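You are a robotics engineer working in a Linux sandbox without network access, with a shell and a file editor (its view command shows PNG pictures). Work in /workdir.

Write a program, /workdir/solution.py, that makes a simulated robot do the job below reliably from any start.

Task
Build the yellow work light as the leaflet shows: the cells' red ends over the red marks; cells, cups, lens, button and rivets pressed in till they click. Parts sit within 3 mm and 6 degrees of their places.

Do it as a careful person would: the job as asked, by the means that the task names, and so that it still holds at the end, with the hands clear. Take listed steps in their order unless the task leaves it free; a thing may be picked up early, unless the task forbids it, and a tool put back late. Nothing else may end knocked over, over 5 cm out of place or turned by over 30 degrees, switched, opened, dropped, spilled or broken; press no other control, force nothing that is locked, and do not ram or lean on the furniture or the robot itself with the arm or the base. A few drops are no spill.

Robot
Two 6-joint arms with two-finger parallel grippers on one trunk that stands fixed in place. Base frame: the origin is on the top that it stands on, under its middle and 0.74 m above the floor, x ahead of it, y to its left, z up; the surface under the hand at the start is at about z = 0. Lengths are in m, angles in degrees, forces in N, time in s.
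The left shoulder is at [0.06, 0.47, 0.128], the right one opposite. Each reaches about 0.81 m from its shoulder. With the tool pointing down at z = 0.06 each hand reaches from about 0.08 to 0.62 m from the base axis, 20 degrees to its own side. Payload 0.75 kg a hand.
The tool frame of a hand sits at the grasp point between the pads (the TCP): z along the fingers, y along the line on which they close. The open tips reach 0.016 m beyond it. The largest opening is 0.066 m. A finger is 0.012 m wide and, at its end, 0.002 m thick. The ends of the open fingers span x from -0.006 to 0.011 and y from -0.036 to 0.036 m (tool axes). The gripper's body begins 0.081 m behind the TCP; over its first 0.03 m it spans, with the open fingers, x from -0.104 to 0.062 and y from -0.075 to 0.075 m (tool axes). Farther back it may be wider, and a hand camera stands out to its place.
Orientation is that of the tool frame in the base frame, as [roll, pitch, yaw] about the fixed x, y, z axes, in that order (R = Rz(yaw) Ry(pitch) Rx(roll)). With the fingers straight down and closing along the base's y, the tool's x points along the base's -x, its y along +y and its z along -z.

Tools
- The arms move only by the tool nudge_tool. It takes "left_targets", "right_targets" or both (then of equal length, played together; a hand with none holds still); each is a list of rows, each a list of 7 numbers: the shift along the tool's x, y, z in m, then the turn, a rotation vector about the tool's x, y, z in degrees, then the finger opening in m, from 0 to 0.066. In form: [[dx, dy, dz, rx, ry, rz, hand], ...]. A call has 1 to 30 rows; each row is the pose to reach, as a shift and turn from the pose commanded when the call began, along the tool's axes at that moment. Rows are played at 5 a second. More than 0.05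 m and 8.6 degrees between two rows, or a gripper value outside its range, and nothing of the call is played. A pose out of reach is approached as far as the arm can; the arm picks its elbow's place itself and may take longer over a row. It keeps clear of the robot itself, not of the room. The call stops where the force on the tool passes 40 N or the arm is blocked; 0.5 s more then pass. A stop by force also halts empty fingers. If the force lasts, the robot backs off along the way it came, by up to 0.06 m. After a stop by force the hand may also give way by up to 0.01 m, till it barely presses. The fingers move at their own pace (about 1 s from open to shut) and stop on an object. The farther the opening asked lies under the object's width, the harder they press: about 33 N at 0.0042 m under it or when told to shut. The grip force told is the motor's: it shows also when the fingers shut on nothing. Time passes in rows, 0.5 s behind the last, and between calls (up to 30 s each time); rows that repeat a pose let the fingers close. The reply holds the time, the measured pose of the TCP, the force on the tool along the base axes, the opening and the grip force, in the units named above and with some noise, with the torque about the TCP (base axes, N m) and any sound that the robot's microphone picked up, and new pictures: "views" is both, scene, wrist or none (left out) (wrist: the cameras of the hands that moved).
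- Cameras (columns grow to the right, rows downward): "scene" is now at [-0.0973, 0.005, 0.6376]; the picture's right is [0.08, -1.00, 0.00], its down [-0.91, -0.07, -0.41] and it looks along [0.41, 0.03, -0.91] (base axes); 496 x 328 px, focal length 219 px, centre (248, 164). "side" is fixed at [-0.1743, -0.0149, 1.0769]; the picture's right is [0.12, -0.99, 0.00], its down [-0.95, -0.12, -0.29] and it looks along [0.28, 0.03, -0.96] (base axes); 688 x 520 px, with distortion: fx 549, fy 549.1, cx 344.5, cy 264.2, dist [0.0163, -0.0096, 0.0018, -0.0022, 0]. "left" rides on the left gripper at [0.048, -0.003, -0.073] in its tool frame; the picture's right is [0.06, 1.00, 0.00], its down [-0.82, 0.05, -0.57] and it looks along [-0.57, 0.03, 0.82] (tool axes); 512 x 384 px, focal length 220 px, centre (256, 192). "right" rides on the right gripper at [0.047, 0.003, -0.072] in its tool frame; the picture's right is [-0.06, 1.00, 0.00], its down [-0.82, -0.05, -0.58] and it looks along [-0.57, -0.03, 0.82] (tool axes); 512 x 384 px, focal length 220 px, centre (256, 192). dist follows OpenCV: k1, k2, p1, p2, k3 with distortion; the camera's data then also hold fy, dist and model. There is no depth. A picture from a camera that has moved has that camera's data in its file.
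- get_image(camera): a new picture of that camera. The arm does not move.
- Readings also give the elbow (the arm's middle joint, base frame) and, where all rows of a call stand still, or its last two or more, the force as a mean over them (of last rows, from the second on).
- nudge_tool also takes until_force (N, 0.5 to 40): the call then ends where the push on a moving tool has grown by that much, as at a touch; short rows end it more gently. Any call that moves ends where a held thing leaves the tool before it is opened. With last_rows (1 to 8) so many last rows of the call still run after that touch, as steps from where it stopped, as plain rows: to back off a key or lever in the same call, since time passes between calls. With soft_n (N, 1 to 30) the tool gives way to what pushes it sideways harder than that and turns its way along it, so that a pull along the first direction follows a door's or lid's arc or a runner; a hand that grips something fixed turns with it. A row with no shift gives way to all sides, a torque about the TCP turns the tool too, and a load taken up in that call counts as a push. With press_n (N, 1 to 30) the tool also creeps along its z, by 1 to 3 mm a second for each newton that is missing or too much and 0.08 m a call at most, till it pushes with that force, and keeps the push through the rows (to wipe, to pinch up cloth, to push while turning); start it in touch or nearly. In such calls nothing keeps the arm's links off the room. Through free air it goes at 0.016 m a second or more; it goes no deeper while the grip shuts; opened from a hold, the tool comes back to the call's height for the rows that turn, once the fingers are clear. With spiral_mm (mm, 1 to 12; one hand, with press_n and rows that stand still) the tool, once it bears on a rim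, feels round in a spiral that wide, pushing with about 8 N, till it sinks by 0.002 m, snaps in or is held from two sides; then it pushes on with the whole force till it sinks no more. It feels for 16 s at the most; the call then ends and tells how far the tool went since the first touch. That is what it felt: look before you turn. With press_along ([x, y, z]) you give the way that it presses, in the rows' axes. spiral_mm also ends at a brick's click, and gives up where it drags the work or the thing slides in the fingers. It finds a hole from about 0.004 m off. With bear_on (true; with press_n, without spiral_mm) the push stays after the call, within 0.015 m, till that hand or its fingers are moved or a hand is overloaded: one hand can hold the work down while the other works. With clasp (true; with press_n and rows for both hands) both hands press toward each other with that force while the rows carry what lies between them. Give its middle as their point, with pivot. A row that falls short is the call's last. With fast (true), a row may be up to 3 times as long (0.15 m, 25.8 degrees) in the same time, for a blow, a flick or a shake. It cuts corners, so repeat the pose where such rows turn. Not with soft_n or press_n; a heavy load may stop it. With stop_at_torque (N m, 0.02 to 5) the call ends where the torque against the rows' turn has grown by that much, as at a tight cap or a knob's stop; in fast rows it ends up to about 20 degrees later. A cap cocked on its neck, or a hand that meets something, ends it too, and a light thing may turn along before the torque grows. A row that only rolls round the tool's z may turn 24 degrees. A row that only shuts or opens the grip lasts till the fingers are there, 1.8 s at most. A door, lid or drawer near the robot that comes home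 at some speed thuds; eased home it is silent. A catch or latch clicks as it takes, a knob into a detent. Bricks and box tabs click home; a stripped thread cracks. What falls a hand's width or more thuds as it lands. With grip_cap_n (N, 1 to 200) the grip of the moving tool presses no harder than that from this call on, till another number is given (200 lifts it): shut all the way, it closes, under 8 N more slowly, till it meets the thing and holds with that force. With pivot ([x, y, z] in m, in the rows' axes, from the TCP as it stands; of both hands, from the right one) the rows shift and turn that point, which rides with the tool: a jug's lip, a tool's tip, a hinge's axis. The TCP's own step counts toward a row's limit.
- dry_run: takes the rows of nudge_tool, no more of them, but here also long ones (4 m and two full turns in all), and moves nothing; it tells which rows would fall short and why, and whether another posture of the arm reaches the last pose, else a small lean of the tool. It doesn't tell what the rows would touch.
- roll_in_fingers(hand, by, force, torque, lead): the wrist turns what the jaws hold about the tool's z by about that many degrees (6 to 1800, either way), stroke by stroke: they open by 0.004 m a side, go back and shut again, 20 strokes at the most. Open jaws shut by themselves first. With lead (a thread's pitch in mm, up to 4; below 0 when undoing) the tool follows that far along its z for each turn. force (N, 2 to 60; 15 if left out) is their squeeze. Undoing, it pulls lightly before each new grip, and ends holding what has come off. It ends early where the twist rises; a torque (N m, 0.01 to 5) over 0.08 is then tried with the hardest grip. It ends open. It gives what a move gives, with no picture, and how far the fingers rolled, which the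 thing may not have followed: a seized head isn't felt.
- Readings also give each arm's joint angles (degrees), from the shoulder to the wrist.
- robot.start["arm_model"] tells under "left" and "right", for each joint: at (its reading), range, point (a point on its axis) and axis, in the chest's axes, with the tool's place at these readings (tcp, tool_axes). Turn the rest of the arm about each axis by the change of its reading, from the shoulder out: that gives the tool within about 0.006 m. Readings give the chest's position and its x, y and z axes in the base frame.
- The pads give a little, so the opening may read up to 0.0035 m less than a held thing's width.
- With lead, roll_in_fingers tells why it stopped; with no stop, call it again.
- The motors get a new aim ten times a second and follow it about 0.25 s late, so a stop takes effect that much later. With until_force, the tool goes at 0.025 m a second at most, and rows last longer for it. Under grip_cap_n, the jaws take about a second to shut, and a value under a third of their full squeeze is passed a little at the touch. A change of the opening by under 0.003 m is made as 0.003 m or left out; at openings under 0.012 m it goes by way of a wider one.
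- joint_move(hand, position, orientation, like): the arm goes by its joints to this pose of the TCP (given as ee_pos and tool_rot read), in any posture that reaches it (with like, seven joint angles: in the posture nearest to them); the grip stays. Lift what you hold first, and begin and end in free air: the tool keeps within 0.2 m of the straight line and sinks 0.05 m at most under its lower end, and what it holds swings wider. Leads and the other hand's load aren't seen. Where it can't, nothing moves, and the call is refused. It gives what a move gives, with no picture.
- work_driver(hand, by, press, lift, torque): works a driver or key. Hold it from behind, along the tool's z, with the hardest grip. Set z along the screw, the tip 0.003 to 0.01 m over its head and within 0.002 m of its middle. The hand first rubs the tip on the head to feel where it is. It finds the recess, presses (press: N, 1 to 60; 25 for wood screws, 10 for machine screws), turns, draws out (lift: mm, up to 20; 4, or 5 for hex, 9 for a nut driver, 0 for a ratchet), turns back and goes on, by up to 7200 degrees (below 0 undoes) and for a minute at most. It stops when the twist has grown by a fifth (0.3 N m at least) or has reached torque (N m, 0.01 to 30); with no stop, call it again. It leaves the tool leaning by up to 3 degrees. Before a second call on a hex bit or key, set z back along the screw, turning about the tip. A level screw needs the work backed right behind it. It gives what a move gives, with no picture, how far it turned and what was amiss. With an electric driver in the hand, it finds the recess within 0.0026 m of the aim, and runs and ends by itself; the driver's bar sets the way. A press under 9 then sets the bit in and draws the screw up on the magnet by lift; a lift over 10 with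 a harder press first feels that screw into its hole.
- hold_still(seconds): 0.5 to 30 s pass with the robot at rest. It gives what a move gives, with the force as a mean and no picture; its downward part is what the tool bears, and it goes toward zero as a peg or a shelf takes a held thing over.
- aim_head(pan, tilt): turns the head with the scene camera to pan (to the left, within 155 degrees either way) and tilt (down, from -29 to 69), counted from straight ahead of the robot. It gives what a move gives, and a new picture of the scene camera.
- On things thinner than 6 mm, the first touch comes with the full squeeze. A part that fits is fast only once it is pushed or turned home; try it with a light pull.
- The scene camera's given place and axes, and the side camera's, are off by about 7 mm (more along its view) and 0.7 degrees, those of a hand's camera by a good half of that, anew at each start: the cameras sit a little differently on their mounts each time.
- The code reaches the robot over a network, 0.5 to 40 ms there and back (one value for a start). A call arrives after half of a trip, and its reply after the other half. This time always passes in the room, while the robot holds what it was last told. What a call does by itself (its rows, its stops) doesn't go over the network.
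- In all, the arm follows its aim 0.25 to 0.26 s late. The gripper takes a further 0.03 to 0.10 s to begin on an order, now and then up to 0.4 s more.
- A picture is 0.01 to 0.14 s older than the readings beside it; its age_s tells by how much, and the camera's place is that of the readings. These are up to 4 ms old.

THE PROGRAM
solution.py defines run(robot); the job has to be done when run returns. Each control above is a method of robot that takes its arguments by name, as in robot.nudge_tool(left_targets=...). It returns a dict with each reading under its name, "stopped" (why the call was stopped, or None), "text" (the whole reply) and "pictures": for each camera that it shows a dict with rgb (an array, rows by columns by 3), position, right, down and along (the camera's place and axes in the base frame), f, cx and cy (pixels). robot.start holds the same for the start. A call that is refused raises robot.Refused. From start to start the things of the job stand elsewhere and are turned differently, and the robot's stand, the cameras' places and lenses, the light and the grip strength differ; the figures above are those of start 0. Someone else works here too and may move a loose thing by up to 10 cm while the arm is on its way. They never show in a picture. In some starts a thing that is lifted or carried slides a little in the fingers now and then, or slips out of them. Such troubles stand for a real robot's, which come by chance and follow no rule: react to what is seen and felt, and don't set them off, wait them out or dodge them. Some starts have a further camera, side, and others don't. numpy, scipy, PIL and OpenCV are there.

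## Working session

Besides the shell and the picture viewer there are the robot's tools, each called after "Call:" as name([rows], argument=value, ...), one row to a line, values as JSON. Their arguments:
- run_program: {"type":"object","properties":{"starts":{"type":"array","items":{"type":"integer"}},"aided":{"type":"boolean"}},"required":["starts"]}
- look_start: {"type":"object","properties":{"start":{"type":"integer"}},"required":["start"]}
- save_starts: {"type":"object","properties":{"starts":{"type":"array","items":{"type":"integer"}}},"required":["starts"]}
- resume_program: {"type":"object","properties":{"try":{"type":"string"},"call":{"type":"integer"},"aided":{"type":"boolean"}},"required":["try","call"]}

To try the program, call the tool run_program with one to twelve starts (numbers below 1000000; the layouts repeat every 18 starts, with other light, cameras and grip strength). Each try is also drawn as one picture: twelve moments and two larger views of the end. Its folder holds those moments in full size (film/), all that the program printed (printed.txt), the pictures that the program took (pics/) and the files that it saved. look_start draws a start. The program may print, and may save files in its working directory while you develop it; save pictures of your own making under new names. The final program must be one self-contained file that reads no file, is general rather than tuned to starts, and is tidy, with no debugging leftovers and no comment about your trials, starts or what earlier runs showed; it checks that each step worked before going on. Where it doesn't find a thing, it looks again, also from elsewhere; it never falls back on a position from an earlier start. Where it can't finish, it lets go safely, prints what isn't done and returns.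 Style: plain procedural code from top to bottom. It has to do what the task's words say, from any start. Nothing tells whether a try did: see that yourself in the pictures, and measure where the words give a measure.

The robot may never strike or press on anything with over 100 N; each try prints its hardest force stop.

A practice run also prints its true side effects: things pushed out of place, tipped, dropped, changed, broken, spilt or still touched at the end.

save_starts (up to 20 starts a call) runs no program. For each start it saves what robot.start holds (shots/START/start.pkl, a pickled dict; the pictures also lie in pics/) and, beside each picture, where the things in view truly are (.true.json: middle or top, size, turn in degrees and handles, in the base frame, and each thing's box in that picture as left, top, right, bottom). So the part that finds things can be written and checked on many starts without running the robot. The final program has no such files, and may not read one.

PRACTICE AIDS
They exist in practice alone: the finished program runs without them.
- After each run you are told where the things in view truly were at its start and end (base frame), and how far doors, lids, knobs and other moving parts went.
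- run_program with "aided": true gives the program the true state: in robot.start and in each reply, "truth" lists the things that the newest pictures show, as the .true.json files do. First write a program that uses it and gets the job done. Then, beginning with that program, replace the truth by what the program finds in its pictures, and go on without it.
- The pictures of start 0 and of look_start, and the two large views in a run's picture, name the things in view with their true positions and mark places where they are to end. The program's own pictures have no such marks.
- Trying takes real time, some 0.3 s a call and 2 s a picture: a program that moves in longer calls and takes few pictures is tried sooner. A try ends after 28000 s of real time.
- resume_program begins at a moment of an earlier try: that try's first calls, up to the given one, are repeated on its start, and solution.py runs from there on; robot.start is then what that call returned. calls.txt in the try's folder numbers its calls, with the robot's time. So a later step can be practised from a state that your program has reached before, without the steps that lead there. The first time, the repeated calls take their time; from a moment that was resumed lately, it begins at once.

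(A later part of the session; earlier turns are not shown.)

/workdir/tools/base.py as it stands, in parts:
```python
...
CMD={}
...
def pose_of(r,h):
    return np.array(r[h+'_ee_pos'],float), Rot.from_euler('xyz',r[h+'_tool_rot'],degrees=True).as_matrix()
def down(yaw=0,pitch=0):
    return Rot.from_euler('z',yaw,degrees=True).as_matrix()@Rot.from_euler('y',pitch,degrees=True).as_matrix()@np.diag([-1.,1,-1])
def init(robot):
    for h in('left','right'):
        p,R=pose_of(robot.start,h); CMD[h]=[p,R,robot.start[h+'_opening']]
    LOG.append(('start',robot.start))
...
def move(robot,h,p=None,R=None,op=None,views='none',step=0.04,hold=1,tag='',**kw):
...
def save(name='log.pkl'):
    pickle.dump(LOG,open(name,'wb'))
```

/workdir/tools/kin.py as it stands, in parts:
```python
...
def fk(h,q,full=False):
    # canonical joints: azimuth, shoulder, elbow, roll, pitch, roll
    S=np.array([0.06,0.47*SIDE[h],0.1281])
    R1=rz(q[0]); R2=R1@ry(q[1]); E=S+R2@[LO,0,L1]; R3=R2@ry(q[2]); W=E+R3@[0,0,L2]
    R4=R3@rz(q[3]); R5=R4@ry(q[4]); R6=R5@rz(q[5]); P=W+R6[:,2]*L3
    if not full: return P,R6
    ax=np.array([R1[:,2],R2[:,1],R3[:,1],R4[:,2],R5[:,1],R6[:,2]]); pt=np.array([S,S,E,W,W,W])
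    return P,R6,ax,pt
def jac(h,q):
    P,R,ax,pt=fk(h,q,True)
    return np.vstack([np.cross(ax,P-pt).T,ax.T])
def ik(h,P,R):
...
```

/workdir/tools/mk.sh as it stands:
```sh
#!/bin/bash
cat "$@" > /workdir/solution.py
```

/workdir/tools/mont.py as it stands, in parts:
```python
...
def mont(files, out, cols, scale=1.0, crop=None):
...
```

```bash
cd /workdir; cut -c1-700 runs/004*/printed.txt | sed 's/right t//; s/op 0.066 None//; s/cmd \[[^]]*\]//' | head -120
```

```text
time: 1.2
left_ee_pos: [0.3446, 0.0744, 0.2375]
left_tool_rot: [179.1, -0.5, 179.7]
left_force: [1.3, -2.0, 2.2]
left_mean force: [1.16, -1.65, 1.8]
left_torque: [0.15, 0.23, -0.07]
left_opening: 0.066
left_grasp_force: 0.1
left_joint angles: [54.3, 30.0, 0.0, 44.8, -0.1, 106.3, 54.0]
left_elbow: [0.177, 0.306, 0.3581]
right_ee_pos: [0.3265, -0.2599, 0.234]
right_tool_rot: [-179.5, -0.6, -179.8]
right_force: [-1.1, 0.2, -0.4]
right_mean force: [-0.11, -0.11, -0.43]
right_torque: [0.12, -0.23, -0.06]
right_opening: 0.066
right_grasp_force: 0.0
right_joint angles: [38.2, -3.3, 0.0, 92.8, 0.0, 91.3, 38.0]
right_elbow: [0.0929, -0.444, 0.4309]
right joints allow a turn about the tool's z of: [130.0, -210.0]
chest position: [0.0, 0.0, 0.128]
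chest axes: [[1.0, 0.0, 0.0], [0.0, 1.0, 0.0], [0.0, 0.0, 1.0]]
head pan, tilt: [-2.1, 62.1]
{'stopped': None, 'text': 'right hand would fall short: row 2 (row 2: the arm is stretched; short by 0.259 m and 0.0 degrees; no clear posture reaches the last pose from here)', 'right hand would fall short': 'row 2 (row 2: the arm is stretched; short by 0.259 m and 0.0 degrees; no clear posture reaches the last pose from here)', 'pictures': {}}
 left t 3.8  err [ 2.5  0.8 -1.8] [-0.7 -0.2 -0. ] F [9.0, -3.5, 3.8] 
go  6.1  err [-1.  -0.6  0.9] [-0.5 -0.1 -0. ] F [-5.4, -12.0, -1.4] 
7.6 [0.2492, -0.0204, 0.101] [-179.6, 0.1, 180.0] [-4.9, -13.0, -0.6]
9.2 [0.2493, -0.0201, 0.1011] [-179.6, 0.1, 180.0] [-5.2, -10.8, -1.5]
10.7 [0.2495, -0.0201, 0.101] [-179.6, 0.1, 180.0] [-3.7, -10.5, -0.8]
ax0 1  11.7  err [-1.5  0.   1. ] [-0.4 -0.1 -0. ] F [-4.7, -8.6, -0.6] 
ax0 2  12.6  err [-0.7 -0.8 -0.1] [-0.5 -0.1 -0.1] F [-6.6, -12.3, -1.0] 
ax0 3  13.5  err [-0.8 -0.6  0.1] [-0.4 -0.1 -0.1] F [-5.3, -11.6, -2.4] 
ax0 4  14.5  err [-0.8 -0.8  0.2] [-0.4 -0.1 -0.1] F [-1.3, -3.4, 1.1] 
ax0 5  15.4  err [-1.1 -1.2  0.1] [-0.4 -0.1 -0.1] F [-4.5, -11.4, -0.7] 
ax0 6  16.4  err [-1.2 -1.4  0.1] [-0.4 -0.1 -0.1] F [-3.9, -11.3, -0.2] 
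ax0 8  17.3  err [-1.3 -2.1 -0.7] [-0.5 -0.1 -0.1] F [-5.9, -11.1, -2.2] 
ax0 10  18.3  err [-1.3 -2.4 -0.8] [-0.4 -0.1 -0.1] F [-6.9, -12.9, -1.0] 
ax0 9  19.2  err [-0.2 -2.2 -0.8] [-0.4 -0.1 -0.1] F [-4.4, -11.1, -0.2] 
ax0 8  20.2  err [ 0.8 -2.1 -0.8] [-0.4 -0.1 -0.1] F [-3.5, -8.0, -0.4] 
ax0 7  21.1  err [ 1.8 -2.  -0.8] [-0.4 -0.1 -0.1] F [-3.4, -7.2, -0.1] 
ax0 6  22.1  err [ 2.8 -1.9 -0.8] [-0.4 -0.1 -0.1] F [-3.1, -7.4, -0.7] 
ax0 5  23.0  err [ 2.8 -1.3 -1.1] [-0.4 -0.2 -0.1] F [-2.3, -6.3, -0.9] 
ax0 4  23.9  err [ 2.7 -0.9 -0.9] [-0.4 -0.2 -0.1] F [0.8, 1.5, 1.2] 
ax0 2  24.9  err [ 2.6 -0.1 -1. ] [-0.4 -0.2 -0.1] F [-0.8, -3.5, 0.4] 
ax0 0  25.8  err [ 2.8  0.1 -2. ] [-0.5 -0.1 -0.1] F [4.0, 8.6, 3.1] 
ax0 -2  26.8  err [ 3.2 -0.1 -4.3] [-0.7 -0.1 -0.1] F [4.4, 10.3, 3.1] 
ax0 -4  27.7  err [ 2.3 -0.9 -6.5] [-0.9  0.1 -0.1] F [5.1, 13.6, 1.5] 
ax0 0  28.7  err [-0.3 -1.3 -6.7] [-0.9  0.  -0.2] F [-1.0, -0.1, -2.6] 
ax1 1  29.6  err [ 0.  -1.8 -5.4] [-0.9  0.  -0.2] F [-2.9, -7.0, -4.3] 
ax1 2  30.6  err [ 0.1 -2.4 -4.1] [-0.8  0.  -0.2] F [-4.4, -9.1, -4.4] 
ax1 3  31.5  err [ 0.1 -3.3 -4. ] [-0.7  0.  -0.2] F [-3.4, -8.4, -2.1] 
ax1 4  32.5  err [ 0.8 -3.  -2.1] [-0.5 -0.2 -0.2] F [-5.5, -12.4, -3.3] 
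ax1 5  33.4  err [ 1.4 -2.7 -0.3] [-0.3 -0.2 -0.2] F [-5.9, -13.5, -3.0] 
ax1 6  34.4  err [ 2.  -2.3  0.1] [-0.2 -0.2 -0.2] F [-5.0, -13.8, -2.7] 
ax1 8  35.3  err [ 2.1 -1.8 -0.4] [-0.2 -0.2 -0.1] F [-5.9, -14.4, -2.0] 
ax1 10  36.2  err [ 2.4 -2.8 -0.9] [-0.2 -0.3 -0.2] F [-5.5, -13.6, -2.7] 
ax1 9  37.2  err [ 2.4 -1.7 -0.8] [-0.2 -0.3 -0.1] F [-5.2, -14.1, -2.2] 
ax1 8  38.1  err [ 1.5 -0.6 -0.6] [-0.3 -0.2 -0.1] F [-5.4, -14.1, -2.5] 
ax1 7  39.1  err [ 1.4  0.5 -0.6] [-0.3 -0.2 -0.1] F [-3.3, -7.0, -0.8] 
ax1 6  40.0  err [ 1.3  1.2 -0.9] [-0.3 -0.2 -0.1] F [3.6, 7.9, 2.6] 
ax1 5  41.0  err [ 1.3  2.1 -1. ] [-0.3 -0.2 -0.1] F [2.5, 6.2, 2.7] 
ax1 4  41.9  err [ 0.7  1.3 -4.3] [-0.7 -0.1 -0.1] F [4.5, 10.9, 2.0] 
ax1 2  42.9  err [-0.1  1.9 -6.3] [-1.   0.  -0.1] F [5.5, 14.2, 2.2] 
ax1 0  43.8  err [ -1.1   1.2 -10.2] [-1.4  0.2 -0.1] F [6.4, 18.6, 0.5] 
ax1 -2  44.7  err [ -1.    0.9 -10.2] [-1.3  0.2 -0.1] F [6.3, 16.8, 0.2] 
ax1 -4  45.7  err [ -0.4   1.5 -10.7] [-1.3  0.2 -0.1] F [6.0, 18.1, -0.6] 
ax1 0  46.6  err [ -0.4  -2.5 -10.5] [-1.3  0.2 -0.1] F [1.6, 2.4, -3.9] 
ax2 1  47.6  err [ -0.5  -2.7 -11.2] [-1.4  0.2 -0.1] F [-1.0, -1.5, -5.5] 
ax2 2  48.5  err [ 0.3 -2.3 -9.7] [-1.3  0.2 -0.1] F [-1.1, -3.9, -5.1] 
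ax2 3  49.5  err [  0.3  -2.2 -10.4] [-1.3  0.2 -0.1] F [0.4, -1.5, -4.6] 
ax2 4  50.4  err [ -0.4  -2.6 -10.6] [-1.4  0.2 -0.1] F [-0.4, -3.1, -5.4] 
ax2 5  51.4  err [ -0.3  -2.5 -10.9] [-1.4  0.2 -0.1] F [-0.9, -1.8, -5.6] 
ax2 6  52.3  err [ -0.2  -2.3 -11.6] [-1.4  0.2 -0.1] F [-1.1, -1.5, -4.8] 
ax2 8  53.3  err [ -0.1  -2.2 -11.9] [-1.4  0.2 -0.1] F [-0.4, -1.8, -7.0] 
ax2 10  54.2  err [ -0.2  -2.3 -12.5] [-1.5  0.2 -0.1] F [-0.8, -1.4, -6.2] 
ax2 9  55.2  err [ -0.1  -2.1 -11.1] [-1.4  0.2 -0.1] F [1.0, 3.2, -3.8] 
ax2 8  56.1  err [ 0.2 -2.1 -9.9] [-1.4  0.2 -0.1] F [1.1, 4.1, -3.4] 
ax2 7  57.1  err [ 0.2 -2.1 -8.6] [-1.4  0.2 -0.1] F [2.7, 4.9, -1.3] 
ax2 6  58.0  err [ 0.2 -1.5 -7.5] [-1.2  0.1 -0.1] F [5.2, 13.1, -0.4] 
ax2 5  59.0  err [ 0.2 -1.4 -6.4] [-1.1  0.1 -0.1] F [4.0, 8.1, 0.0] 
ax2 4  59.9  err [ 0.8 -0.5 -5.5] [-0.9  0.  -0.1] F [4.0, 8.8, 1.2] 
ax2 2  60.8  err [ 0.6 -0.7 -4.7] [-0.8 -0.1 -0.1] F [4.6, 11.3, 1.8] 
ax2 0  61.8  err [ 0.7 -0.5 -3.1] [-0.7 -0.1 -0.1] F [3.7, 8.7, 2.8] 
ax2 -2  62.7  err [ 1.   0.2 -1.6] [-0.5 -0.2 -0.1] F [2.1, 3.4, 2.0] 
ax2 -4  63.7  err [ 1.3  1.2 -0.2] [-0.2 -0.3 -0.1] F [1.7, 5.5, 4.4] 
ax2 0  64.6  err [ 1.1  0.2 -4. ] [-0.5 -0.2 -0.1] F [0.7, 0.6, -1.7] 
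yaw 0.3  65.6  err [ 0.8 -0.7 -4.2] [-0.7 -0.1 -0.2] F [-2.3, -5.6, -1.8] 
yaw 0.6  66.5  err [ 0.8 -0.7 -4.1] [-0.7 -0.1 -0.5] F [-0.9, -5.3, -2.1] 
yaw 1.0  67.5  err [ 0.8 -0.7 -4. ] [-0.7 -0.1  0.1] F [1.6, 2.3, 0.6] 
yaw 1.5  68.4  err [ 0.9 -0.4 -4.4] [-0.6 -0.1 -0. ] F [3.1, 6.4, 0.9] 
yaw 2.0  69.3  err [ 0.6 -1.2 -4.4] [-0.8 -0.  -0.3] F [-1.5, -4.7, -2.1] 
yaw 1.5  70.3  err [ 0.7 -1.1 -4.3] [-0.8 -0.   0.2] F [0.2, 2.7, -0.1] 
yaw 1.0  71.2  err [ 0.7 -1.1 -4.3] [-0.8 -0.   0.4] F [1.4, 2.6, -0.9] 
yaw 0.5  72.2  err [ 0.7 -1.  -4.3] [-0.8 -0.1  0.4] F [3.8, 10.2, 2.2] 
yaw 0.0  73.1  err [ 0.7 -1.1 -4.3] [-0.8 -0.1  0.1] F [3.5, 7.8, 0.9] 
yaw -0.5  74.1  err [ 0.7 -1.1 -4.2] [-0.7 -0.1  0.3] F [0.0, 0.4, -1.1] 
yaw -1.0  75.0  err [ 0.7 -1.1 -4.2] [-0.7 -0.1  0.2] F [1.3, 2.4, -0.6] 
yaw 0.0  76.0  err [ 0.7 -1.  -4.1] [-0.7 -0.1 -0.1] F [-3.2, -7.0, -3.0] 
pitch 0.3  76.9  err [ 0.8 -0.9 -3.9] [-0.7 -0.4 -0.1] F [-3.9, -6.6, -3.1] 
pitch 0.6  77.9  err [ 0.6 -0.7 -3.8] [-0.5 -0.3 -0.1] F [-2.6, -7.3, -2.6] 
pitch 1.0  78.8  err [ 0.2 -0.7 -1.5] [-0.6 -0.4  0. ] F [-5.9, -12.5, -2.9] 
pitch 1.5  79.8  err [-0.2 -0.4 -0.3] [-0.6 -0.7  0.1] F [-5.0, -14.2, -2.9] 
pitch 2.0  80.7  err [ 0.4 -0.4 -0.9] [-0.6 -0.5  0.1] F [-5.6, -14.0, -2.5] 
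pitch 1.5  81.7  err [ 0.5 -0.4 -0.9] [-0.6 -0.   0.1] F [-4.2, -7.5, 0.0] 
pitch 1.0  82.6  err [ 2.4 -0.8 -1.1] [-0.7 -0.   0.2] F [-1.5, -2.5, 1.3] 
pitch 0.5  83.5  err [ 3.6  0.2 -2.9] [-0.3 -0.   0.2] F [3.8, 8.5, 3.4] 
pitch 0.0  84.5  err [ 2.3  0.3 -3.6] [-0.6  0.1  0.2] F [3.9, 6.5, 2.5] 
pitch -0.5  85.4  err [ 3.1 -0.2 -6.3] [-0.7  0.1  0.1] F [5.9, 13.5, 1.4] 
pitch -1.0  86.4  err [ 3.1 -1.  -7.1] [-1.   0.1 -0.1] F [5.3, 12.8, 0.6] 
pitch 0.0  87.3  err [ 1.5 -1.8 -6.8] [-1.2 -0.4 -0.1] F [-2.0, -2.6, -4.9] 
```

```bash
cd /workdir; cat > /tmp/a.py <<'E'
import sys,pickle; sys.path.insert(0,'tools')
from kin import *; from base import pose_of,down
np.set_printoptions(precision=2,suppress=True,linewidth=200,floatmode='fixed',sign=' ')
L=pickle.load(open('runs/004_start14/log.pkl','rb'))
P=np.array([0.25,-0.02,0.10]); h='right'; q0=ik(h,P,down())
for tag,r in L[2:]:
    p=P.copy(); R=down()
    if tag.startswith('ax'): p[int(tag[2])]+=float(tag.split()[1])*1e-3
    if tag.startswith('yaw'): R=down(float(tag.split()[1]))
    if tag.startswith('pitch'): R=down(0,float(tag.split()[1]))
    q=ik(h,*pose_of(r,h)); qc=ik(h,p,R); J=jac(h,q)
    tau=J.T@np.r_[r[h+'_force'],r[h+'_torque']]
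    print('%-10s'%tag,np.degrees(q-q0),np.degrees(qc-q),tau)
E
python3 /tmp/a.py | head -64
```

```text
go         [ 0.20  0.07 -0.29 -0.29  0.64  0.26] [-0.20 -0.07  0.29  0.29 -0.64 -0.26] [ 0.17  1.06  3.88  0.18  2.65 -0.01]
ax0 1      [ 0.16  0.15 -0.45 -0.25  0.63  0.21] [-0.26 -0.07  0.32  0.25 -0.57 -0.31] [ 0.46  0.64  2.82  0.26  2.03  0.03]
ax0 2      [-0.06  0.26 -0.41 -0.29  0.58  0.10] [-0.16 -0.10  0.15  0.29 -0.47 -0.32] [ 0.58  0.99  4.05  0.31  2.88  0.03]
ax0 3      [-0.16  0.30 -0.51 -0.25  0.55 -0.01] [-0.16 -0.05  0.11  0.25 -0.38 -0.31] [ 0.09  1.39  3.91  0.16  2.41  0.06]
ax0 4      [-0.28  0.34 -0.60 -0.25  0.59 -0.13] [-0.15 -0.01  0.06  0.25 -0.37 -0.30] [-0.10 -0.16  0.91  0.04  1.01  0.03]
ax0 5      [-0.37  0.32 -0.55 -0.25  0.56 -0.22] [-0.16  0.09 -0.13  0.25 -0.29 -0.32] [-0.22  0.76  3.49 -0.04  2.52  0.03]
ax0 6      [-0.48  0.36 -0.61 -0.26  0.59 -0.33] [-0.17  0.13 -0.20  0.26 -0.26 -0.32] [-0.45  0.47  3.23 -0.13  2.42 -0.00]
ax0 8      [-0.70  0.48 -0.67 -0.30  0.60 -0.54] [-0.16  0.17 -0.43  0.30 -0.16 -0.32] [ 0.46  1.43  3.93  0.26  2.50 -0.00]
ax0 10     [-0.94  0.53 -0.73 -0.26  0.52 -0.79] [-0.13  0.30 -0.65  0.26  0.03 -0.28] [ 0.51  0.85  4.06  0.25  2.85  0.02]
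ax0 9      [-0.95  0.58 -0.81 -0.26  0.56 -0.79] [-0.02  0.16 -0.43  0.26 -0.06 -0.17] [-0.25  0.57  3.32 -0.04  2.51  0.01]
ax0 8      [-0.94  0.60 -0.84 -0.26  0.57 -0.79] [ 0.08  0.06 -0.26  0.26 -0.13 -0.07] [-0.03  0.41  2.37  0.09  1.71  0.01]
ax0 7      [-0.94  0.62 -0.87 -0.26  0.58 -0.78] [ 0.18 -0.04 -0.09  0.26 -0.20  0.03] [ 0.09  0.27  2.10  0.09  1.58 -0.00]
ax0 6      [-0.93  0.63 -0.90 -0.26  0.59 -0.78] [ 0.29 -0.14  0.08  0.26 -0.27  0.13] [-0.08  0.63  2.36  0.04  1.66 -0.00]
ax0 5      [-0.76  0.65 -0.87 -0.35  0.51 -0.59] [ 0.22 -0.24  0.19  0.35 -0.23  0.05] [-0.20  0.68  2.07 -0.05  1.38 -0.01]
ax0 4      [-0.62  0.62 -0.87 -0.35  0.53 -0.45] [ 0.19 -0.30  0.33  0.35 -0.31  0.02] [-0.06 -0.44 -0.60  0.03 -0.14 -0.00]
ax0 2      [-0.36  0.61 -0.82 -0.35  0.50 -0.19] [ 0.15 -0.45  0.55  0.35 -0.39 -0.03] [-0.34 -0.01  0.89 -0.11  0.79  0.02]
ax0 0      [-0.18  0.64 -0.68 -0.29  0.46 -0.02] [ 0.18 -0.64  0.68  0.29 -0.46  0.02] [-0.12 -1.47 -3.06  0.00 -1.55 -0.02]
ax0 -2     [ 0.01  0.71 -0.34 -0.37  0.24  0.19] [ 0.20 -0.87  0.61  0.37 -0.35  0.02] [-0.02 -1.51 -3.50  0.01 -1.86  0.01]
ax0 -4     [ 0.25  0.62  0.24 -0.26  0.01  0.40] [ 0.19 -0.94  0.29  0.26 -0.22  0.03] [ 0.29 -0.90 -3.98  0.15 -2.56 -0.02]
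ax0 0      [ 0.11  0.64  0.25 -0.35 -0.06  0.39] [-0.11 -0.64 -0.25  0.35  0.06 -0.39] [ 0.34  1.24  0.84  0.27  0.04  0.09]
ax1 1      [ 0.11  0.69 -0.10 -0.35  0.24  0.38] [-0.06 -0.50 -0.22  0.35 -0.11 -0.34] [-0.07  2.03  2.94  0.07  1.18  0.04]
ax1 2      [ 0.10  0.65 -0.28 -0.31  0.37  0.36] [-0.01 -0.27 -0.35  0.31 -0.11 -0.27] [ 0.21  2.14  3.62  0.14  1.67  0.04]
ax1 3      [ 0.09  0.60 -0.21 -0.28  0.26  0.34] [ 0.05 -0.03 -0.74  0.28  0.12 -0.21] [-0.10  1.21  2.91  0.04  1.70  0.03]
ax1 4      [ 0.11  0.63 -0.64 -0.38  0.39  0.39] [ 0.07  0.14 -0.64  0.38  0.12 -0.21] [ 0.10  1.69  4.20  0.12  2.37  0.01]
ax1 5      [ 0.08  0.71 -1.13 -0.31  0.62  0.34] [ 0.15  0.25 -0.48  0.31  0.03 -0.11] [ 0.11  1.54  4.38  0.08  2.59 -0.03]
ax1 6      [ 0.06  0.94 -1.60 -0.27  0.76  0.31] [ 0.21  0.21 -0.33  0.27  0.01 -0.04] [-0.37  1.43  4.30 -0.10  2.62 -0.01]
ax1 8      [ 0.16  1.46 -2.37 -0.27  1.01  0.31] [ 0.20  0.08 -0.22  0.27  0.03  0.05] [-0.04  1.12  4.31  0.04  2.80 -0.03]
ax1 10     [ 0.21  1.67 -2.63 -0.36  1.03  0.48] [ 0.24  0.26 -0.62  0.36  0.29 -0.03] [-0.08  1.41  4.23  0.04  2.57 -0.02]
ax1 9      [ 0.22  1.69 -2.67 -0.36  1.06  0.39] [ 0.19  0.05 -0.24  0.36  0.12  0.02] [-0.32  1.22  4.22 -0.10  2.69 -0.01]
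ax1 8      [ 0.29  1.72 -2.77 -0.31  1.25  0.45] [ 0.07 -0.18  0.18  0.31 -0.21 -0.09] [-0.20  1.37  4.33 -0.05  2.72 -0.03]
ax1 7      [ 0.31  1.73 -2.79 -0.31  1.26  0.47] [ 0.01 -0.39  0.53  0.31 -0.35 -0.15] [ 0.18  0.43  2.04  0.09  1.36 -0.01]
ax1 6      [ 0.31  1.68 -2.64 -0.31  1.16  0.47] [-0.04 -0.53  0.71  0.31 -0.38 -0.20] [-0.15 -1.34 -2.80 -0.03 -1.53  0.02]
ax1 5      [ 0.30  1.66 -2.59 -0.31  1.13  0.46] [-0.08 -0.71  0.99  0.31 -0.49 -0.24] [ 0.06 -1.31 -2.30  0.03 -1.12 -0.02]
ax1 4      [ 0.31  1.71 -2.02 -0.37  0.92  0.48] [-0.13 -0.94  0.74  0.37 -0.41 -0.30] [-0.00 -0.99 -3.29  0.05 -1.97  0.03]
ax1 2      [ 0.34  1.69 -1.61 -0.39  0.84  0.52] [-0.25 -1.31  0.97  0.39 -0.58 -0.43] [ 0.17 -1.31 -4.36  0.07 -2.74  0.03]
ax1 0      [ 0.32  1.60 -0.69 -0.36  0.45  0.49] [-0.32 -1.60  0.69  0.36 -0.45 -0.49] [ 0.62 -0.66 -5.07  0.22 -3.58  0.01]
ax1 -2     [ 0.19  1.11  0.15 -0.32  0.02  0.36] [-0.28 -1.49  0.48  0.32 -0.27 -0.45] [ 0.29 -0.48 -4.60  0.16 -3.28  0.06]
ax1 -4     [ 0.06  0.92  0.57 -0.33 -0.21  0.23] [-0.24 -1.67  0.68  0.33 -0.29 -0.41] [ 0.74 -0.11 -4.65  0.31 -3.47  0.01]
ax1 0      [ 0.06  0.91  0.55 -0.33 -0.18  0.23] [-0.06 -0.91 -0.55  0.33  0.18 -0.23] [-0.28  1.60  0.16 -0.06 -0.77  0.02]
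ax2 1      [ 0.08  0.91  0.48 -0.36 -0.03  0.26] [-0.08 -0.96 -0.60  0.36  0.19 -0.26] [ 0.16  2.38  1.69  0.09 -0.04  0.00]
ax2 2      [-0.01  0.86  0.07 -0.33  0.34  0.16] [ 0.01 -0.95 -0.32  0.33 -0.01 -0.16] [-0.27  2.26  2.18 -0.04  0.42  0.02]
ax2 3      [-0.00  0.87  0.01 -0.33  0.40  0.17] [ 0.00 -1.00 -0.37  0.33  0.10 -0.17] [-0.42  1.98  1.35 -0.17 -0.08 -0.04]
ax2 4      [ 0.07  0.76  0.02 -0.36  0.58  0.25] [-0.07 -0.94 -0.51  0.36  0.09 -0.25] [-0.42  2.43  2.06 -0.09  0.28  0.01]
ax2 5      [ 0.06  0.76 -0.10 -0.36  0.71  0.24] [-0.06 -0.98 -0.51  0.36  0.12 -0.24] [ 0.07  2.50  1.86  0.04  0.09 -0.01]
ax2 6      [ 0.06  0.79 -0.21 -0.36  0.79  0.24] [-0.06 -1.05 -0.53  0.36  0.21 -0.24] [ 0.20  2.08  1.54  0.11  0.02  0.01]
ax2 8      [ 0.06  0.74 -0.46 -0.36  1.09  0.23] [-0.06 -1.08 -0.53  0.36  0.24 -0.23] [-0.16  3.15  2.19 -0.02  0.02  0.00]
ax2 10     [ 0.08  0.71 -0.69 -0.40  1.44  0.26] [-0.08 -1.13 -0.56  0.40  0.23 -0.26] [ 0.08  2.72  1.86  0.08 -0.06  0.01]
ax2 9      [ 0.06  0.68 -0.71 -0.36  1.40  0.23] [-0.06 -1.06 -0.41  0.36  0.10 -0.23] [ 0.16  1.61  0.08  0.08 -0.82  0.00]
ax2 8      [ 0.03  0.69 -0.77 -0.36  1.45  0.20] [-0.03 -1.03 -0.22  0.36 -0.11 -0.20] [ 0.31  1.67  0.02  0.14 -0.71 -0.02]
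ax2 7      [ 0.03  0.68 -0.81 -0.36  1.50  0.20] [-0.03 -0.98 -0.06  0.36 -0.33 -0.20] [-0.28  0.72 -0.83 -0.08 -0.86 -0.00]
ax2 6      [ 0.06  0.63 -0.74 -0.38  1.26  0.24] [-0.06 -0.88  0.00  0.38 -0.26 -0.24] [ 0.14  0.11 -3.26  0.07 -2.49  0.02]
ax2 5      [ 0.05  0.57 -0.68 -0.34  1.16  0.22] [-0.05 -0.79  0.06  0.34 -0.33 -0.22] [-0.28  0.06 -2.05 -0.11 -1.48  0.03]
ax2 4      [ 0.03  0.64 -0.76 -0.36  0.96  0.21] [-0.03 -0.81  0.28  0.36 -0.29 -0.21] [-0.11 -0.54 -2.56 -0.07 -1.59 -0.01]
ax2 2      [ 0.07  0.54 -0.37 -0.41  0.53  0.25] [-0.07 -0.63  0.13  0.41 -0.20 -0.25] [ 0.06 -0.91 -3.41  0.04 -2.09  0.03]
ax2 0      [ 0.05  0.54 -0.29 -0.37  0.36  0.23] [-0.05 -0.54  0.29  0.37 -0.36 -0.23] [ 0.01 -1.36 -3.01  0.02 -1.58 -0.01]
ax2 -2     [ 0.06  0.56 -0.23 -0.39  0.05  0.24] [-0.06 -0.47  0.47  0.39 -0.38 -0.24] [-0.34 -0.81 -1.34 -0.09 -0.49  0.04]
ax2 -4     [ 0.06  0.57 -0.14 -0.36 -0.37  0.24] [-0.06 -0.39  0.61  0.36 -0.29 -0.24] [ 0.26 -1.98 -2.44  0.13 -0.78  0.03]
ax2 0      [ 0.04  0.58 -0.19 -0.39 -0.01  0.23] [-0.04 -0.58  0.19  0.39  0.01 -0.23] [-0.18  0.49 -0.03 -0.05 -0.48 -0.02]
yaw 0.3    [ 0.03  0.56 -0.11 -0.37  0.16  0.01] [-0.03 -0.56  0.11  0.37 -0.16 -0.31] [-0.09  0.75  1.81  0.13  0.88  0.05]
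yaw 0.6    [ 0.03  0.55 -0.12 -0.37  0.17  0.01] [-0.03 -0.55  0.12  0.37 -0.17 -0.61] [-0.64  0.87  1.68 -0.19  0.72  0.03]
yaw 1.0    [ 0.04  0.54 -0.12 -0.38  0.18 -0.98] [-0.04 -0.54  0.12  0.38 -0.18 -0.02] [-0.31 -0.17 -0.69 -0.13 -0.34  0.03]
yaw 1.5    [ 0.02  0.56 -0.07 -0.35  0.02 -1.40] [-0.02 -0.56  0.07  0.35 -0.02 -0.10] [-0.13 -0.57 -2.05 -0.16 -1.32 -0.04]
yaw 2.0    [ 0.02  0.55 -0.05 -0.34  0.23 -1.61] [-0.02 -0.55  0.05  0.34 -0.23 -0.39] [-0.26  0.85  1.58  0.00  0.64  0.04]
yaw 1.5    [ 0.01  0.57 -0.10 -0.34  0.26 -1.62] [-0.01 -0.57  0.10  0.34 -0.26  0.12] [ 0.43  0.12 -0.50  0.13 -0.36 -0.00]Exception ignored on flushing sys.stdout:
BrokenPipeError: [Errno 32] Broken pipe
```

```bash
cd /workdir; cat > exp/look.py <<'E'
def lookpose(T,yaw,pitch,d,ang=22):
    R=down(yaw,pitch); a=np.radians(ang)
    return np.array(T)-R@(np.array([0.048,0,-0.073])+d*np.array([-np.sin(a),0,np.cos(a)])),R
def ok(h,p,R):
    q=ik(h,p,R)
    return q is not None and q[2]>np.radians(28) and abs(q[5])<np.radians(170) and q[4]<np.radians(120) and q[2]<np.radians(170)
def jmove(robot,h,p,R,op=None,**kw):
    q0=ik(h,CMD[h][0],CMD[h][1]); q1=ik(h,p,R)
    n=int(np.ceil(np.abs(q1-q0).max()/np.radians(120)))
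    for k in range(1,n):
        pp,RR=fk(h,q0+(q1-q0)*k/n); pp=CMD[h][0]+(p-CMD[h][0])/(n-k+1); pp[2]=max(pp[2],0.1)
        move(robot,h,pp,RR)
    return move(robot,h,p,R,op,**kw)
def look(robot,h,T,yaw,pitch,d,ang=22,op=None,tag='look'):
    p,R=lookpose(T,yaw,pitch,d,ang)
    if not ok(h,p,R): print('skip',T,yaw,pitch,d); return
    return jmove(robot,h,p,R,op,views='wrist',tag=tag,hold=2)
E
cat > exp/e3.py <<'E'
def run(robot):
    t0=time.time()
    init(robot)
    B=np.array([0.18,0.036,0.01]); u=np.array([np.cos(np.radians(156)),np.sin(np.radians(156)),0])
    move(robot,'right',[0.3,-0.4,0.25],down())
    h='left'
    for s,yaw,pitch,d,ang in[(0,66,0,0.2,10),(0,66,20,0.2,15),(0.06,66,0,0.14,12),(-0.06,66,0,0.14,12),(0.06,66,22,0.14,18),(-0.06,66,22,0.14,18),(0,66,-15,0.18,15),
        (0,156,0,0.19,25),(0.06,156,0,0.15,22),(-0.06,156,0,0.15,22),(0,-114,0,0.2,10),(0.06,-114,0,0.14,12),(-0.06,-114,0,0.14,12),(0,-114,-20,0.18,15),(-0.07,-24,0,0.15,22),(-0.06,-70,0,0.15,18),(-0.05,20,0,0.17,18)]:
        look(robot,h,B+s*u,yaw,pitch,d,ang,tag='back')
    for op in(0.05,0.03,0.012,0.0,0.066):
        move(robot,h,[0.3,0.38,0.12],down(),op,views='wrist',hold=6,tag='fing')
    look(robot,h,[0.191,0.28,0.0],-60,0,0.17,15,tag='plate')
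    look(robot,h,[0.191,0.28,0.0],0,0,0.17,15,tag='plate')
    move(robot,'left',[0.3,0.45,0.25],down())
    h='right'
    for s,yaw,pitch,d,ang in[(0,66,0,0.2,10),(-0.06,66,0,0.14,12),(0.04,66,0,0.14,12),(-0.06,-24,0,0.16,22),(0,-114,0,0.2,10),(-0.05,-114,0,0.15,12)]:
        look(robot,h,B+s*u,yaw,pitch,d,ang,tag='back')
    for T,yaw,pitch,d,ang in[([0.434,-0.072,0.01],0,0,0.115,22),([0.434,-0.072,0.01],60,0,0.115,22),([0.434,-0.072,0.01],90,20,0.115,22),([0.434,-0.072,0.01],90,-25,0.115,22),([0.434,-0.072,0.01],30,-25,0.115,22)]:
        look(robot,h,T,yaw,pitch,d,ang,tag='switch')
    for yaw,pitch,d,ang in[(0,0,0.14,25),(90,0,0.14,12),(90,-25,0.13,22),(90,20,0.14,18),(45,-20,0.13,22)]:
        look(robot,h,[0.329,-0.146,0.005],yaw,pitch,d,ang,tag='lens')
    for yaw,pitch,d,ang in[(0,0,0.16,25),(90,0,0.17,10),(90,-25,0.16,18),(90,20,0.16,18),(-90,-20,0.16,15)]:
        look(robot,h,[0.434,-0.365,0.03],yaw,pitch,d,ang,tag='front')
    for op in(0.05,0.03,0.012,0.0,0.066):
        move(robot,h,[0.25,-0.5,0.12],down(),op,views='wrist',hold=6,tag='fing')
    save(); print(time.time()-t0)
E
tools/mk.sh tools/base.py tools/kin.py exp/look.py exp/e3.py
```

```text
(no output)
```

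Call:
run_program(starts=[14])

```text
start 14: the program ran to its end; ended at 141 s after 56 calls; force stops 0; side effects: none; picture: runs/005_start14/film.png
truly, at the start (base frame, m): work light back middle [0.18, 0.036, 0.022], turned 156.0 degrees; switch board middle [0.434, -0.072, 0.012], turned -84.0 degrees; lamp strip middle [0.067, -0.089, 0.006], turned -175.0 degrees; work light front middle [0.434, -0.365, 0.017], turned -1.0 degrees; lithium cell middle [0.218, 0.43, 0.009], turned -155.0 degrees; lithium cell middle [0.059, 0.191, 0.009], turned -63.0 degrees; beam cup middle [0.268, -0.31, 0.008], turned 106.0 degrees; beam cup middle [0.188, -0.111, 0.008], turned -28.0 degrees; beam cup middle [0.267, -0.228, 0.008], turned 152.0 degrees; beam cup middle [0.213, -0.351, 0.008], turned 17.0 degrees; bar lens middle [0.329, -0.146, 0.006], turned 179.0 degrees; rubber button middle [0.276, 0.157, 0.009], turned -123.0 degrees; push rivet middle [0.323, 0.136, 0.006], turned 13.0 degrees; push rivet middle [0.191, 0.224, 0.012], turned -94.0 degrees; push rivet middle [0.417, 0.05, 0.006], turned 28.0 degrees; push rivet middle [0.396, 0.265, 0.006], turned 124.0 degrees
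truly, at the end (base frame, m): work light back middle [0.18, 0.036, 0.022], turned 156.0 degrees; switch board middle [0.434, -0.072, 0.012], turned -84.0 degrees; lamp strip middle [0.067, -0.089, 0.006], turned -175.0 degrees; work light front middle [0.434, -0.365, 0.017], turned -1.0 degrees; lithium cell middle [0.218, 0.43, 0.009], turned -155.0 degrees; lithium cell middle [0.059, 0.191, 0.009], turned -63.0 degrees; beam cup middle [0.268, -0.31, 0.008], turned 106.0 degrees; beam cup middle [0.188, -0.111, 0.008], turned -28.0 degrees; beam cup middle [0.267, -0.228, 0.008], turned 152.0 degrees; beam cup middle [0.213, -0.351, 0.008], turned 17.0 degrees; bar lens middle [0.329, -0.146, 0.006], turned 179.0 degrees; rubber button middle [0.276, 0.157, 0.009], turned -123.0 degrees; push rivet middle [0.323, 0.136, 0.006], turned 13.0 degrees; push rivet middle [0.191, 0.224, 0.012], turned -94.0 degrees; push rivet middle [0.417, 0.05, 0.006], turned 28.0 degrees; push rivet middle [0.396, 0.265, 0.006], turned 124.0 degrees

 right t 88.3 cmd [306.8 -24.1 100. ] err [-1.6 -0.8 -1.1] [-0.7  0.   0.3] F [-6.5, -10.7, -0.1] op 0.066 None
switch right t 92.5 cmd [438.9 -72.   43.6] err [-0.2 -0.1  0.9] [-0.3  0.1  0.3] F [-14.1, -15.2, -0.1] op 0.066 None
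switch right t 95.0 cmd [436.5 -67.7  43.6] err [ 0.2 -0.1  0.5] [-0.   0.1 -0.1] F [-6.2, -6.4, 0.8] op 0.066 None
skip [0.434, -0.072, 0.01] 90 20 0.115
switch right t 97.0 cmd [434.  -81.8  42.6] err [ -0.9  -0.  -10.2] [-0.8  0.6 -0. ] F [13.9, 10.9, -3.6] op 0.066 None
switch right t 99.5 cmd [425.6 -76.9  42.6] err [-0.5 -2.  -9.1] [-0.8  0.6 -0.1] F [2.1, 1.2, -5.8] op 0.066 None
lens right t 101.5 cmd [ 317.8 -146.    58.9] err [-0.7 -1.5 -4.6] [-0.6 -0.1  0.2] F [6.5, 8.2, -3.3] op 0.066 None
lens right t 104.9 cmd [ 329.  -127.1   68.9] err [-0.2 -2.2  1. ] [-0.2 -0.1 -0.5] F [-6.1, -10.3, -0.3] op 0.066 None
lens right t 106.6 cmd [ 329.  -166.7   47.8] err [ 0.3  1.5 -3.9] [-0.7  0.5  0.5] F [8.9, 7.4, -3.5] op 0.066 None
lens right t 108.8 cmd [ 329.  -121.    59.9] err [-0.4 -0.1 -0.1] [-0.  -0.1 -0.1] F [-7.9, -12.4, -0.7] op 0.066 None
lens right t 111.3 cmd [ 317.  -158.    49.4] err [ 0.8  0.2 -3.5] [-0.6  0.2  0.4] F [7.4, 9.6, -2.6] op 0.066 None
front right t 113.7 cmd [ 414.4 -365.   102. ] err [-1.8  1.6 -2.3] [0.3 0.2 0.2] F [-9.9, -1.4, -2.1] op 0.066 None
front right t 117.0 cmd [ 434.  -346.5  124.4] err [-1.7 -0.5 -0.3] [ 0.2  0.3 -0.2] F [-3.8, -1.6, 0.1] op 0.066 None
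front right t 118.8 cmd [ 434.  -399.8  101.1] err [3.3 1.5 4. ] [ 0.1 -0.8 -0.2] F [1.2, 0.2, 3.1] op 0.066 None
front right t 121.0 cmd [ 434.  -339.3  104.9] err [-1.8 -0.1  0. ] [ 0.3  0.1 -0. ] F [-9.0, -5.2, -2.1] op 0.066 None
 right t 124.1 cmd [ 434.  -341.3  106.9] err [-1.2  1.6 -0.5] [0.1 0.3 0.2] F [-4.0, -2.4, -0.4] op 0.066 None
front right t 127.5 cmd [ 434.  -343.3  108.9] err [-0.7  1.9 -2.3] [0.2 0.5 0.2] F [-6.6, -3.3, -2.9] op 0.066 None
fing right t 131.6 cmd [ 250. -500.  120.] err [ 3.3  1.5 -0.5] [ 0.4 -0.4 -0.2] F [8.0, -1.1, 0.8] op 0.05 None
fing right t 134.0 cmd [ 250. -500.  120.] err [ 2.9  1.4 -0.8] [ 0.8 -0.4 -0.1] F [5.5, -1.7, 1.1] op 0.03 None
fing right t 136.3 cmd [ 250. -500.  120.] err [ 2.1  1.7 -1. ] [ 0.8 -0.2 -0.1] F [5.7, -1.2, -0.9] op 0.012 None
fing right t 138.5 cmd [ 250. -500.  120.] err [ 1.9  1.7 -1. ] [ 0.8 -0.2 -0.1] F [3.1, -0.6, -1.0] op 0.0 None
fing right t 141.2 cmd [ 250. -500.  120.] err [ 1.6  1.8 -1. ] [ 0.8 -0.1 -0.1] F [2.1, -1.0, -1.9] op 0.066 None
243.69297885894775
```

```bash
cd /workdir; cut -c1-120 runs/005*/printed.txt | head -40
```

```text
 right t 1.6 cmd [ 300. -400.  250.] err [ 1.7  0.3 -0.2] [0.2 0.  0.2] F [8.8, 3.5, 6.7] op 0.066 None
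back left t 4.3 cmd [185.4  48.1 134. ] err [ 2.7 -0.  -5.5] [ 0.5 -0.2  0.1] F [4.2, -13.2, -0.2] op 0.066 None
back left t 5.9 cmd [195.3  70.3 124.2] err [ 1.6  0.9 -3.2] [ 0.7 -0.2 -0.2] F [5.4, -13.2, 0.3] op 0.066 None
back left t 7.4 cmd [132.9  77.7  73.9] err [1.3 1.9 1. ] [-0.1 -0.5 -0. ] F [-1.4, 10.8, -1.7] op 0.066 None
back left t 9.0 cmd [242.5  28.9  73.9] err [0.5 4.  0.7] [-0.1 -0.4  0.1] F [-6.1, 14.5, -1.6] op 0.066 None
back left t 10.7 cmd [136.1  85.   64. ] err [ 4.2 -1.9 -2.3] [ 0.7 -0.5  0.4] F [4.1, -11.8, -2.1] op 0.066 None
back left t 12.3 cmd [245.8  36.2  64. ] err [-1.6  1.6  0. ] [ 0.2 -0.4  0.3] F [-6.3, 10.8, -0.7] op 0.066 None
back left t 14.2 cmd [169.9  13.4 107.8] err [2.2 1.3 1.3] [-0.1 -0.6  0.1] F [-3.0, 17.0, -2.8] op 0.066 None
 left t 17.4 cmd [183.1  16.6 108.3] err [-0.3 -1.6 -8.2] [ 1.  -0.5 -0. ] F [3.6, -14.9, -1.5] op 0.066 None
 left t 20.5 cmd [196.3  19.7 108.7] err [ 0.3 -0.1 -7.4] [ 0.8 -0.4  0.1] F [2.1, -8.7, -2.0] op 0.066 None
back left t 23.9 cmd [209.5  22.9 109.2] err [-0.1 -1.1 -6.6] [ 1.1 -0.3  0.2] F [4.9, -14.3, 1.1] op 0.066 None
back left t 25.4 cmd [132.7  57.1  76.1] err [ 0.1  0.5 -5.9] [ 0.8 -0.5 -0.1] F [3.0, -14.4, -1.8] op 0.066 None
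back left t 27.0 cmd [242.3   8.3  76.1] err [1.9 3.6 2.8] [ 0.  -0.4  0.3] F [-4.5, 12.3, -1.7] op 0.066 None
back left t 30.4 cmd [174.6  23.9 134. ] err [ 2.6 -1.4 -7.3] [ 0.6 -0.3  0.1] F [3.1, -13.9, -1.5] op 0.066 None
back left t 31.9 cmd [117.5  43.1  73.9] err [ 1.1  0.4 -7.1] [ 0.9 -0.4 -0. ] F [2.3, -15.4, -1.1] op 0.066 None
back left t 33.5 cmd [227.1  -5.7  73.9] err [ 2.1  1.5 -1.4] [ 0.1 -0.6  0.4] F [-4.9, 16.7, -1.6] op 0.066 None
back left t 35.0 cmd [193.5  66.3 105.3] err [ 1.1 -0.1 -3.7] [ 0.6 -0.3 -0.2] F [5.7, -11.9, -1.1] op 0.066 None
back left t 38.4 cmd [236.5  10.9  76.1] err [-0.6  2.6  0. ] [ 0.2 -0.3 -0.3] F [-5.8, 15.0, -0.9] op 0.066 None
back left t 40.5 cmd [235.4  10.   79.7] err [1.  1.1 0.3] [ 0.  -0.3  0.3] F [1.1, -3.4, 1.0] op 0.066 None
back left t 43.9 cmd [221.4  14.1  98.7] err [ 1.1 -0.  -8. ] [ 0.7 -0.1 -0.4] F [3.8, -12.3, -2.7] op 0.066 None
fing left t 47.6 cmd [300. 380. 120.] err [ 4.3 -3.3 -0.2] [-0.7 -0.   0.1] F [8.5, -3.0, 0.1] op 0.05 None
fing left t 49.8 cmd [300. 380. 120.] err [ 2.8 -2.  -0.7] [-0.8  0.  -0. ] F [8.7, -3.1, 1.0] op 0.03 None
fing left t 51.9 cmd [300. 380. 120.] err [ 2.5 -2.  -0.6] [-0.9  0.  -0. ] F [8.1, -2.7, -1.1] op 0.012 None
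fing left t 54.1 cmd [300. 380. 120.] err [ 2.7 -1.5 -0.5] [-0.7 -0.   0. ] F [6.4, -1.8, 0.0] op 0.0 None
fing left t 57.7 cmd [300. 380. 120.] err [ 2.4 -1.5 -0.5] [-0.7  0.1  0. ] F [0.5, -1.6, 0.5] op 0.066 None
plate left t 60.2 cmd [193.  276.5  91.2] err [ 1.1 -1.1  3.7] [-0.9 -0.8  0.3] F [2.0, -1.0, 5.1] op 0.066 None
plate left t 62.8 cmd [195.  280.   91.2] err [ 1.1 -1.9  2.6] [-0.7 -0.6 -0.6] F [3.7, -6.0, 1.2] op 0.066 None
 left t 64.9 cmd [300. 450. 250.] err [-1.4  2.  -4.2] [-1.   0.  -0.1] F [-7.6, 0.2, -7.2] op 0.066 None
back right t 68.3 cmd [185.4  48.1 134. ] err [-1.  -2.3 -3.4] [-0.4 -0.5  0. ] F [-5.1, -18.7, -3.6] op 0.066 None
back right t 69.8 cmd [242.5  28.9  73.9] err [3.5 1.6 2.7] [-0.1 -0.6 -0.1] F [0.8, 2.3, 4.9] op 0.066 None
back right t 71.4 cmd [151.1  69.5  73.9] err [-1.9  1.  -0.6] [-0.4 -0.5  0.4] F [-3.1, -20.2, -3.0] op 0.066 None
back right t 74.7 cmd [223.9  16.5  85.3] err [  1.6  -1.4 -11.8] [-1.5  0.   0.2] F [6.0, 17.3, -0.5] op 0.066 None
 right t 77.9 cmd [207.5  18.9 101.6] err [  3.7  -1.8 -15.2] [-1.7  0.  -0.5] F [2.2, 7.8, -4.5] op 0.066 None
 right t 81.0 cmd [191.   21.4 117.8] err [  3.2  -2.3 -15.1] [-1.8  0.1 -0.4] F [1.0, 5.2, -5.2] op 0.066 None
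back right t 84.4 cmd [174.6  23.9 134. ] err [  2.4  -1.2 -14.9] [-1.7 -0.2 -0.3] F [2.0, 5.6, -5.2] op 0.066 None
skip [0.22567727 0.01566317 0.01      ] -114 0 0.15
 right t 88.3 cmd [306.8 -24.1 100. ] err [-1.6 -0.8 -1.1] [-0.7  0.   0.3] F [-6.5, -10.7, -0.1] op 0.066 None
switch right t 92.5 cmd [438.9 -72.   43.6] err [-0.2 -0.1  0.9] [-0.3  0.1  0.3] F [-14.1, -15.2, -0.1] op 0.066 None
switch right t 95.0 cmd [436.5 -67.7  43.6] err [ 0.2 -0.1  0.5] [-0.   0.1 -0.1] F [-6.2, -6.4, 0.8] op 0.066 None
skip [0.434, -0.072, 0.01] 90 20 0.115
```

```bash
cd /workdir; cat > tools/data.py <<'E'
import pickle,glob,numpy as np,cv2
def load(run):
    d=glob.glob(f'/workdir/runs/{run:03d}_*')[0]
    L=pickle.load(open(d+'/log.pkl','rb')); out=[]
    for tag,r in L:
        for c,p in r['pictures'].items():
            out.append(dict(tag=tag,cam=c,pic=p,r=r,run=run))
    return out
def bgr(v): return np.ascontiguousarray(v['pic']['rgb'][:,:,::-1])
def label(im,t):
    im=im.copy(); cv2.putText(im,str(t),(4,18),0,0.6,(0,0,0),3); cv2.putText(im,str(t),(4,18),0,0.6,(0,255,255),1); return im
def grid(im,box,s,step=10):
    x0,y0,x1,y1=box; z=cv2.resize(im[y0:y1,x0:x1],None,fx=s,fy=s,interpolation=cv2.INTER_CUBIC)
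    for x in range(-(-x0//step)*step,x1,step):
        X=int((x-x0)*s)
        cv2.line(z,(X,0),(X,8),(0,0,0),1)
        if x%(2*step)==0: cv2.putText(z,str(x),(X-12,22),0,0.4,(0,0,0),1)
        for y in range(-(-y0//step)*step,y1,step): cv2.circle(z,(X,int((y-y0)*s)),1,(255,0,255),-1)
    for y in range(-(-y0//step)*step,y1,step):
        Y=int((y-y0)*s); cv2.putText(z,str(y),(0,Y+4),0,0.4,(0,0,0),1)
    return z
E
python3 - <<'E'
import sys; sys.path.insert(0,'tools')
from data import *; from mont import mont
V=load(5)
print([(i,v['tag'],v['cam']) for i,v in enumerate(V)])
mont([label(bgr(V[i]),i) for i in (4,5,6,7,8,9,11,12,13,15,16,19)],'v/a.png',4,0.95)
E
```

```text
[(0, 'start', 'scene'), (1, 'start', 'right'), (2, 'start', 'left'), (3, 'start', 'side'), (4, 'back', 'left'), (5, 'back', 'left'), (6, 'back', 'left'), (7, 'back', 'left'), (8, 'back', 'left'), (9, 'back', 'left'), (10, 'back', 'left'), (11, 'back', 'left'), (12, 'back', 'left'), (13, 'back', 'left'), (14, 'back', 'left'), (15, 'back', 'left'), (16, 'back', 'left'), (17, 'back', 'left'), (18, 'back', 'left'), (19, 'back', 'left'), (20, 'back', 'left'), (21, 'fing', 'left'), (22, 'fing', 'left'), (23, 'fing', 'left'), (24, 'fing', 'left'), (25, 'fing', 'left'), (26, 'plate', 'left'), (27, 'plate', 'left'), (28, 'back', 'right'), (29, 'back', 'right'), (30, 'back', 'right'), (31, 'back', 'right'), (32, 'back', 'right'), (33, 'switch', 'right'), (34, 'switch', 'right'), (35, 'switch', 'right'), (36, 'switch', 'right'), (37, 'lens', 'right'), (38, 'lens', 'right'), (39, 'lens', 'right'), (40, 'lens', 'right'), (41, 'lens', 'right'), (42, 'front', 'right'), (43, 'front', 'right'), (44, 'front', 'right'), (45, 'front', 'right'), (46, 'front', 'right'), (47, 'fing', 'right'), (48, 'fing', 'right'), (49, 'fing',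 'right'), (50, 'fing', 'right'), (51, 'fing', 'right')]
```

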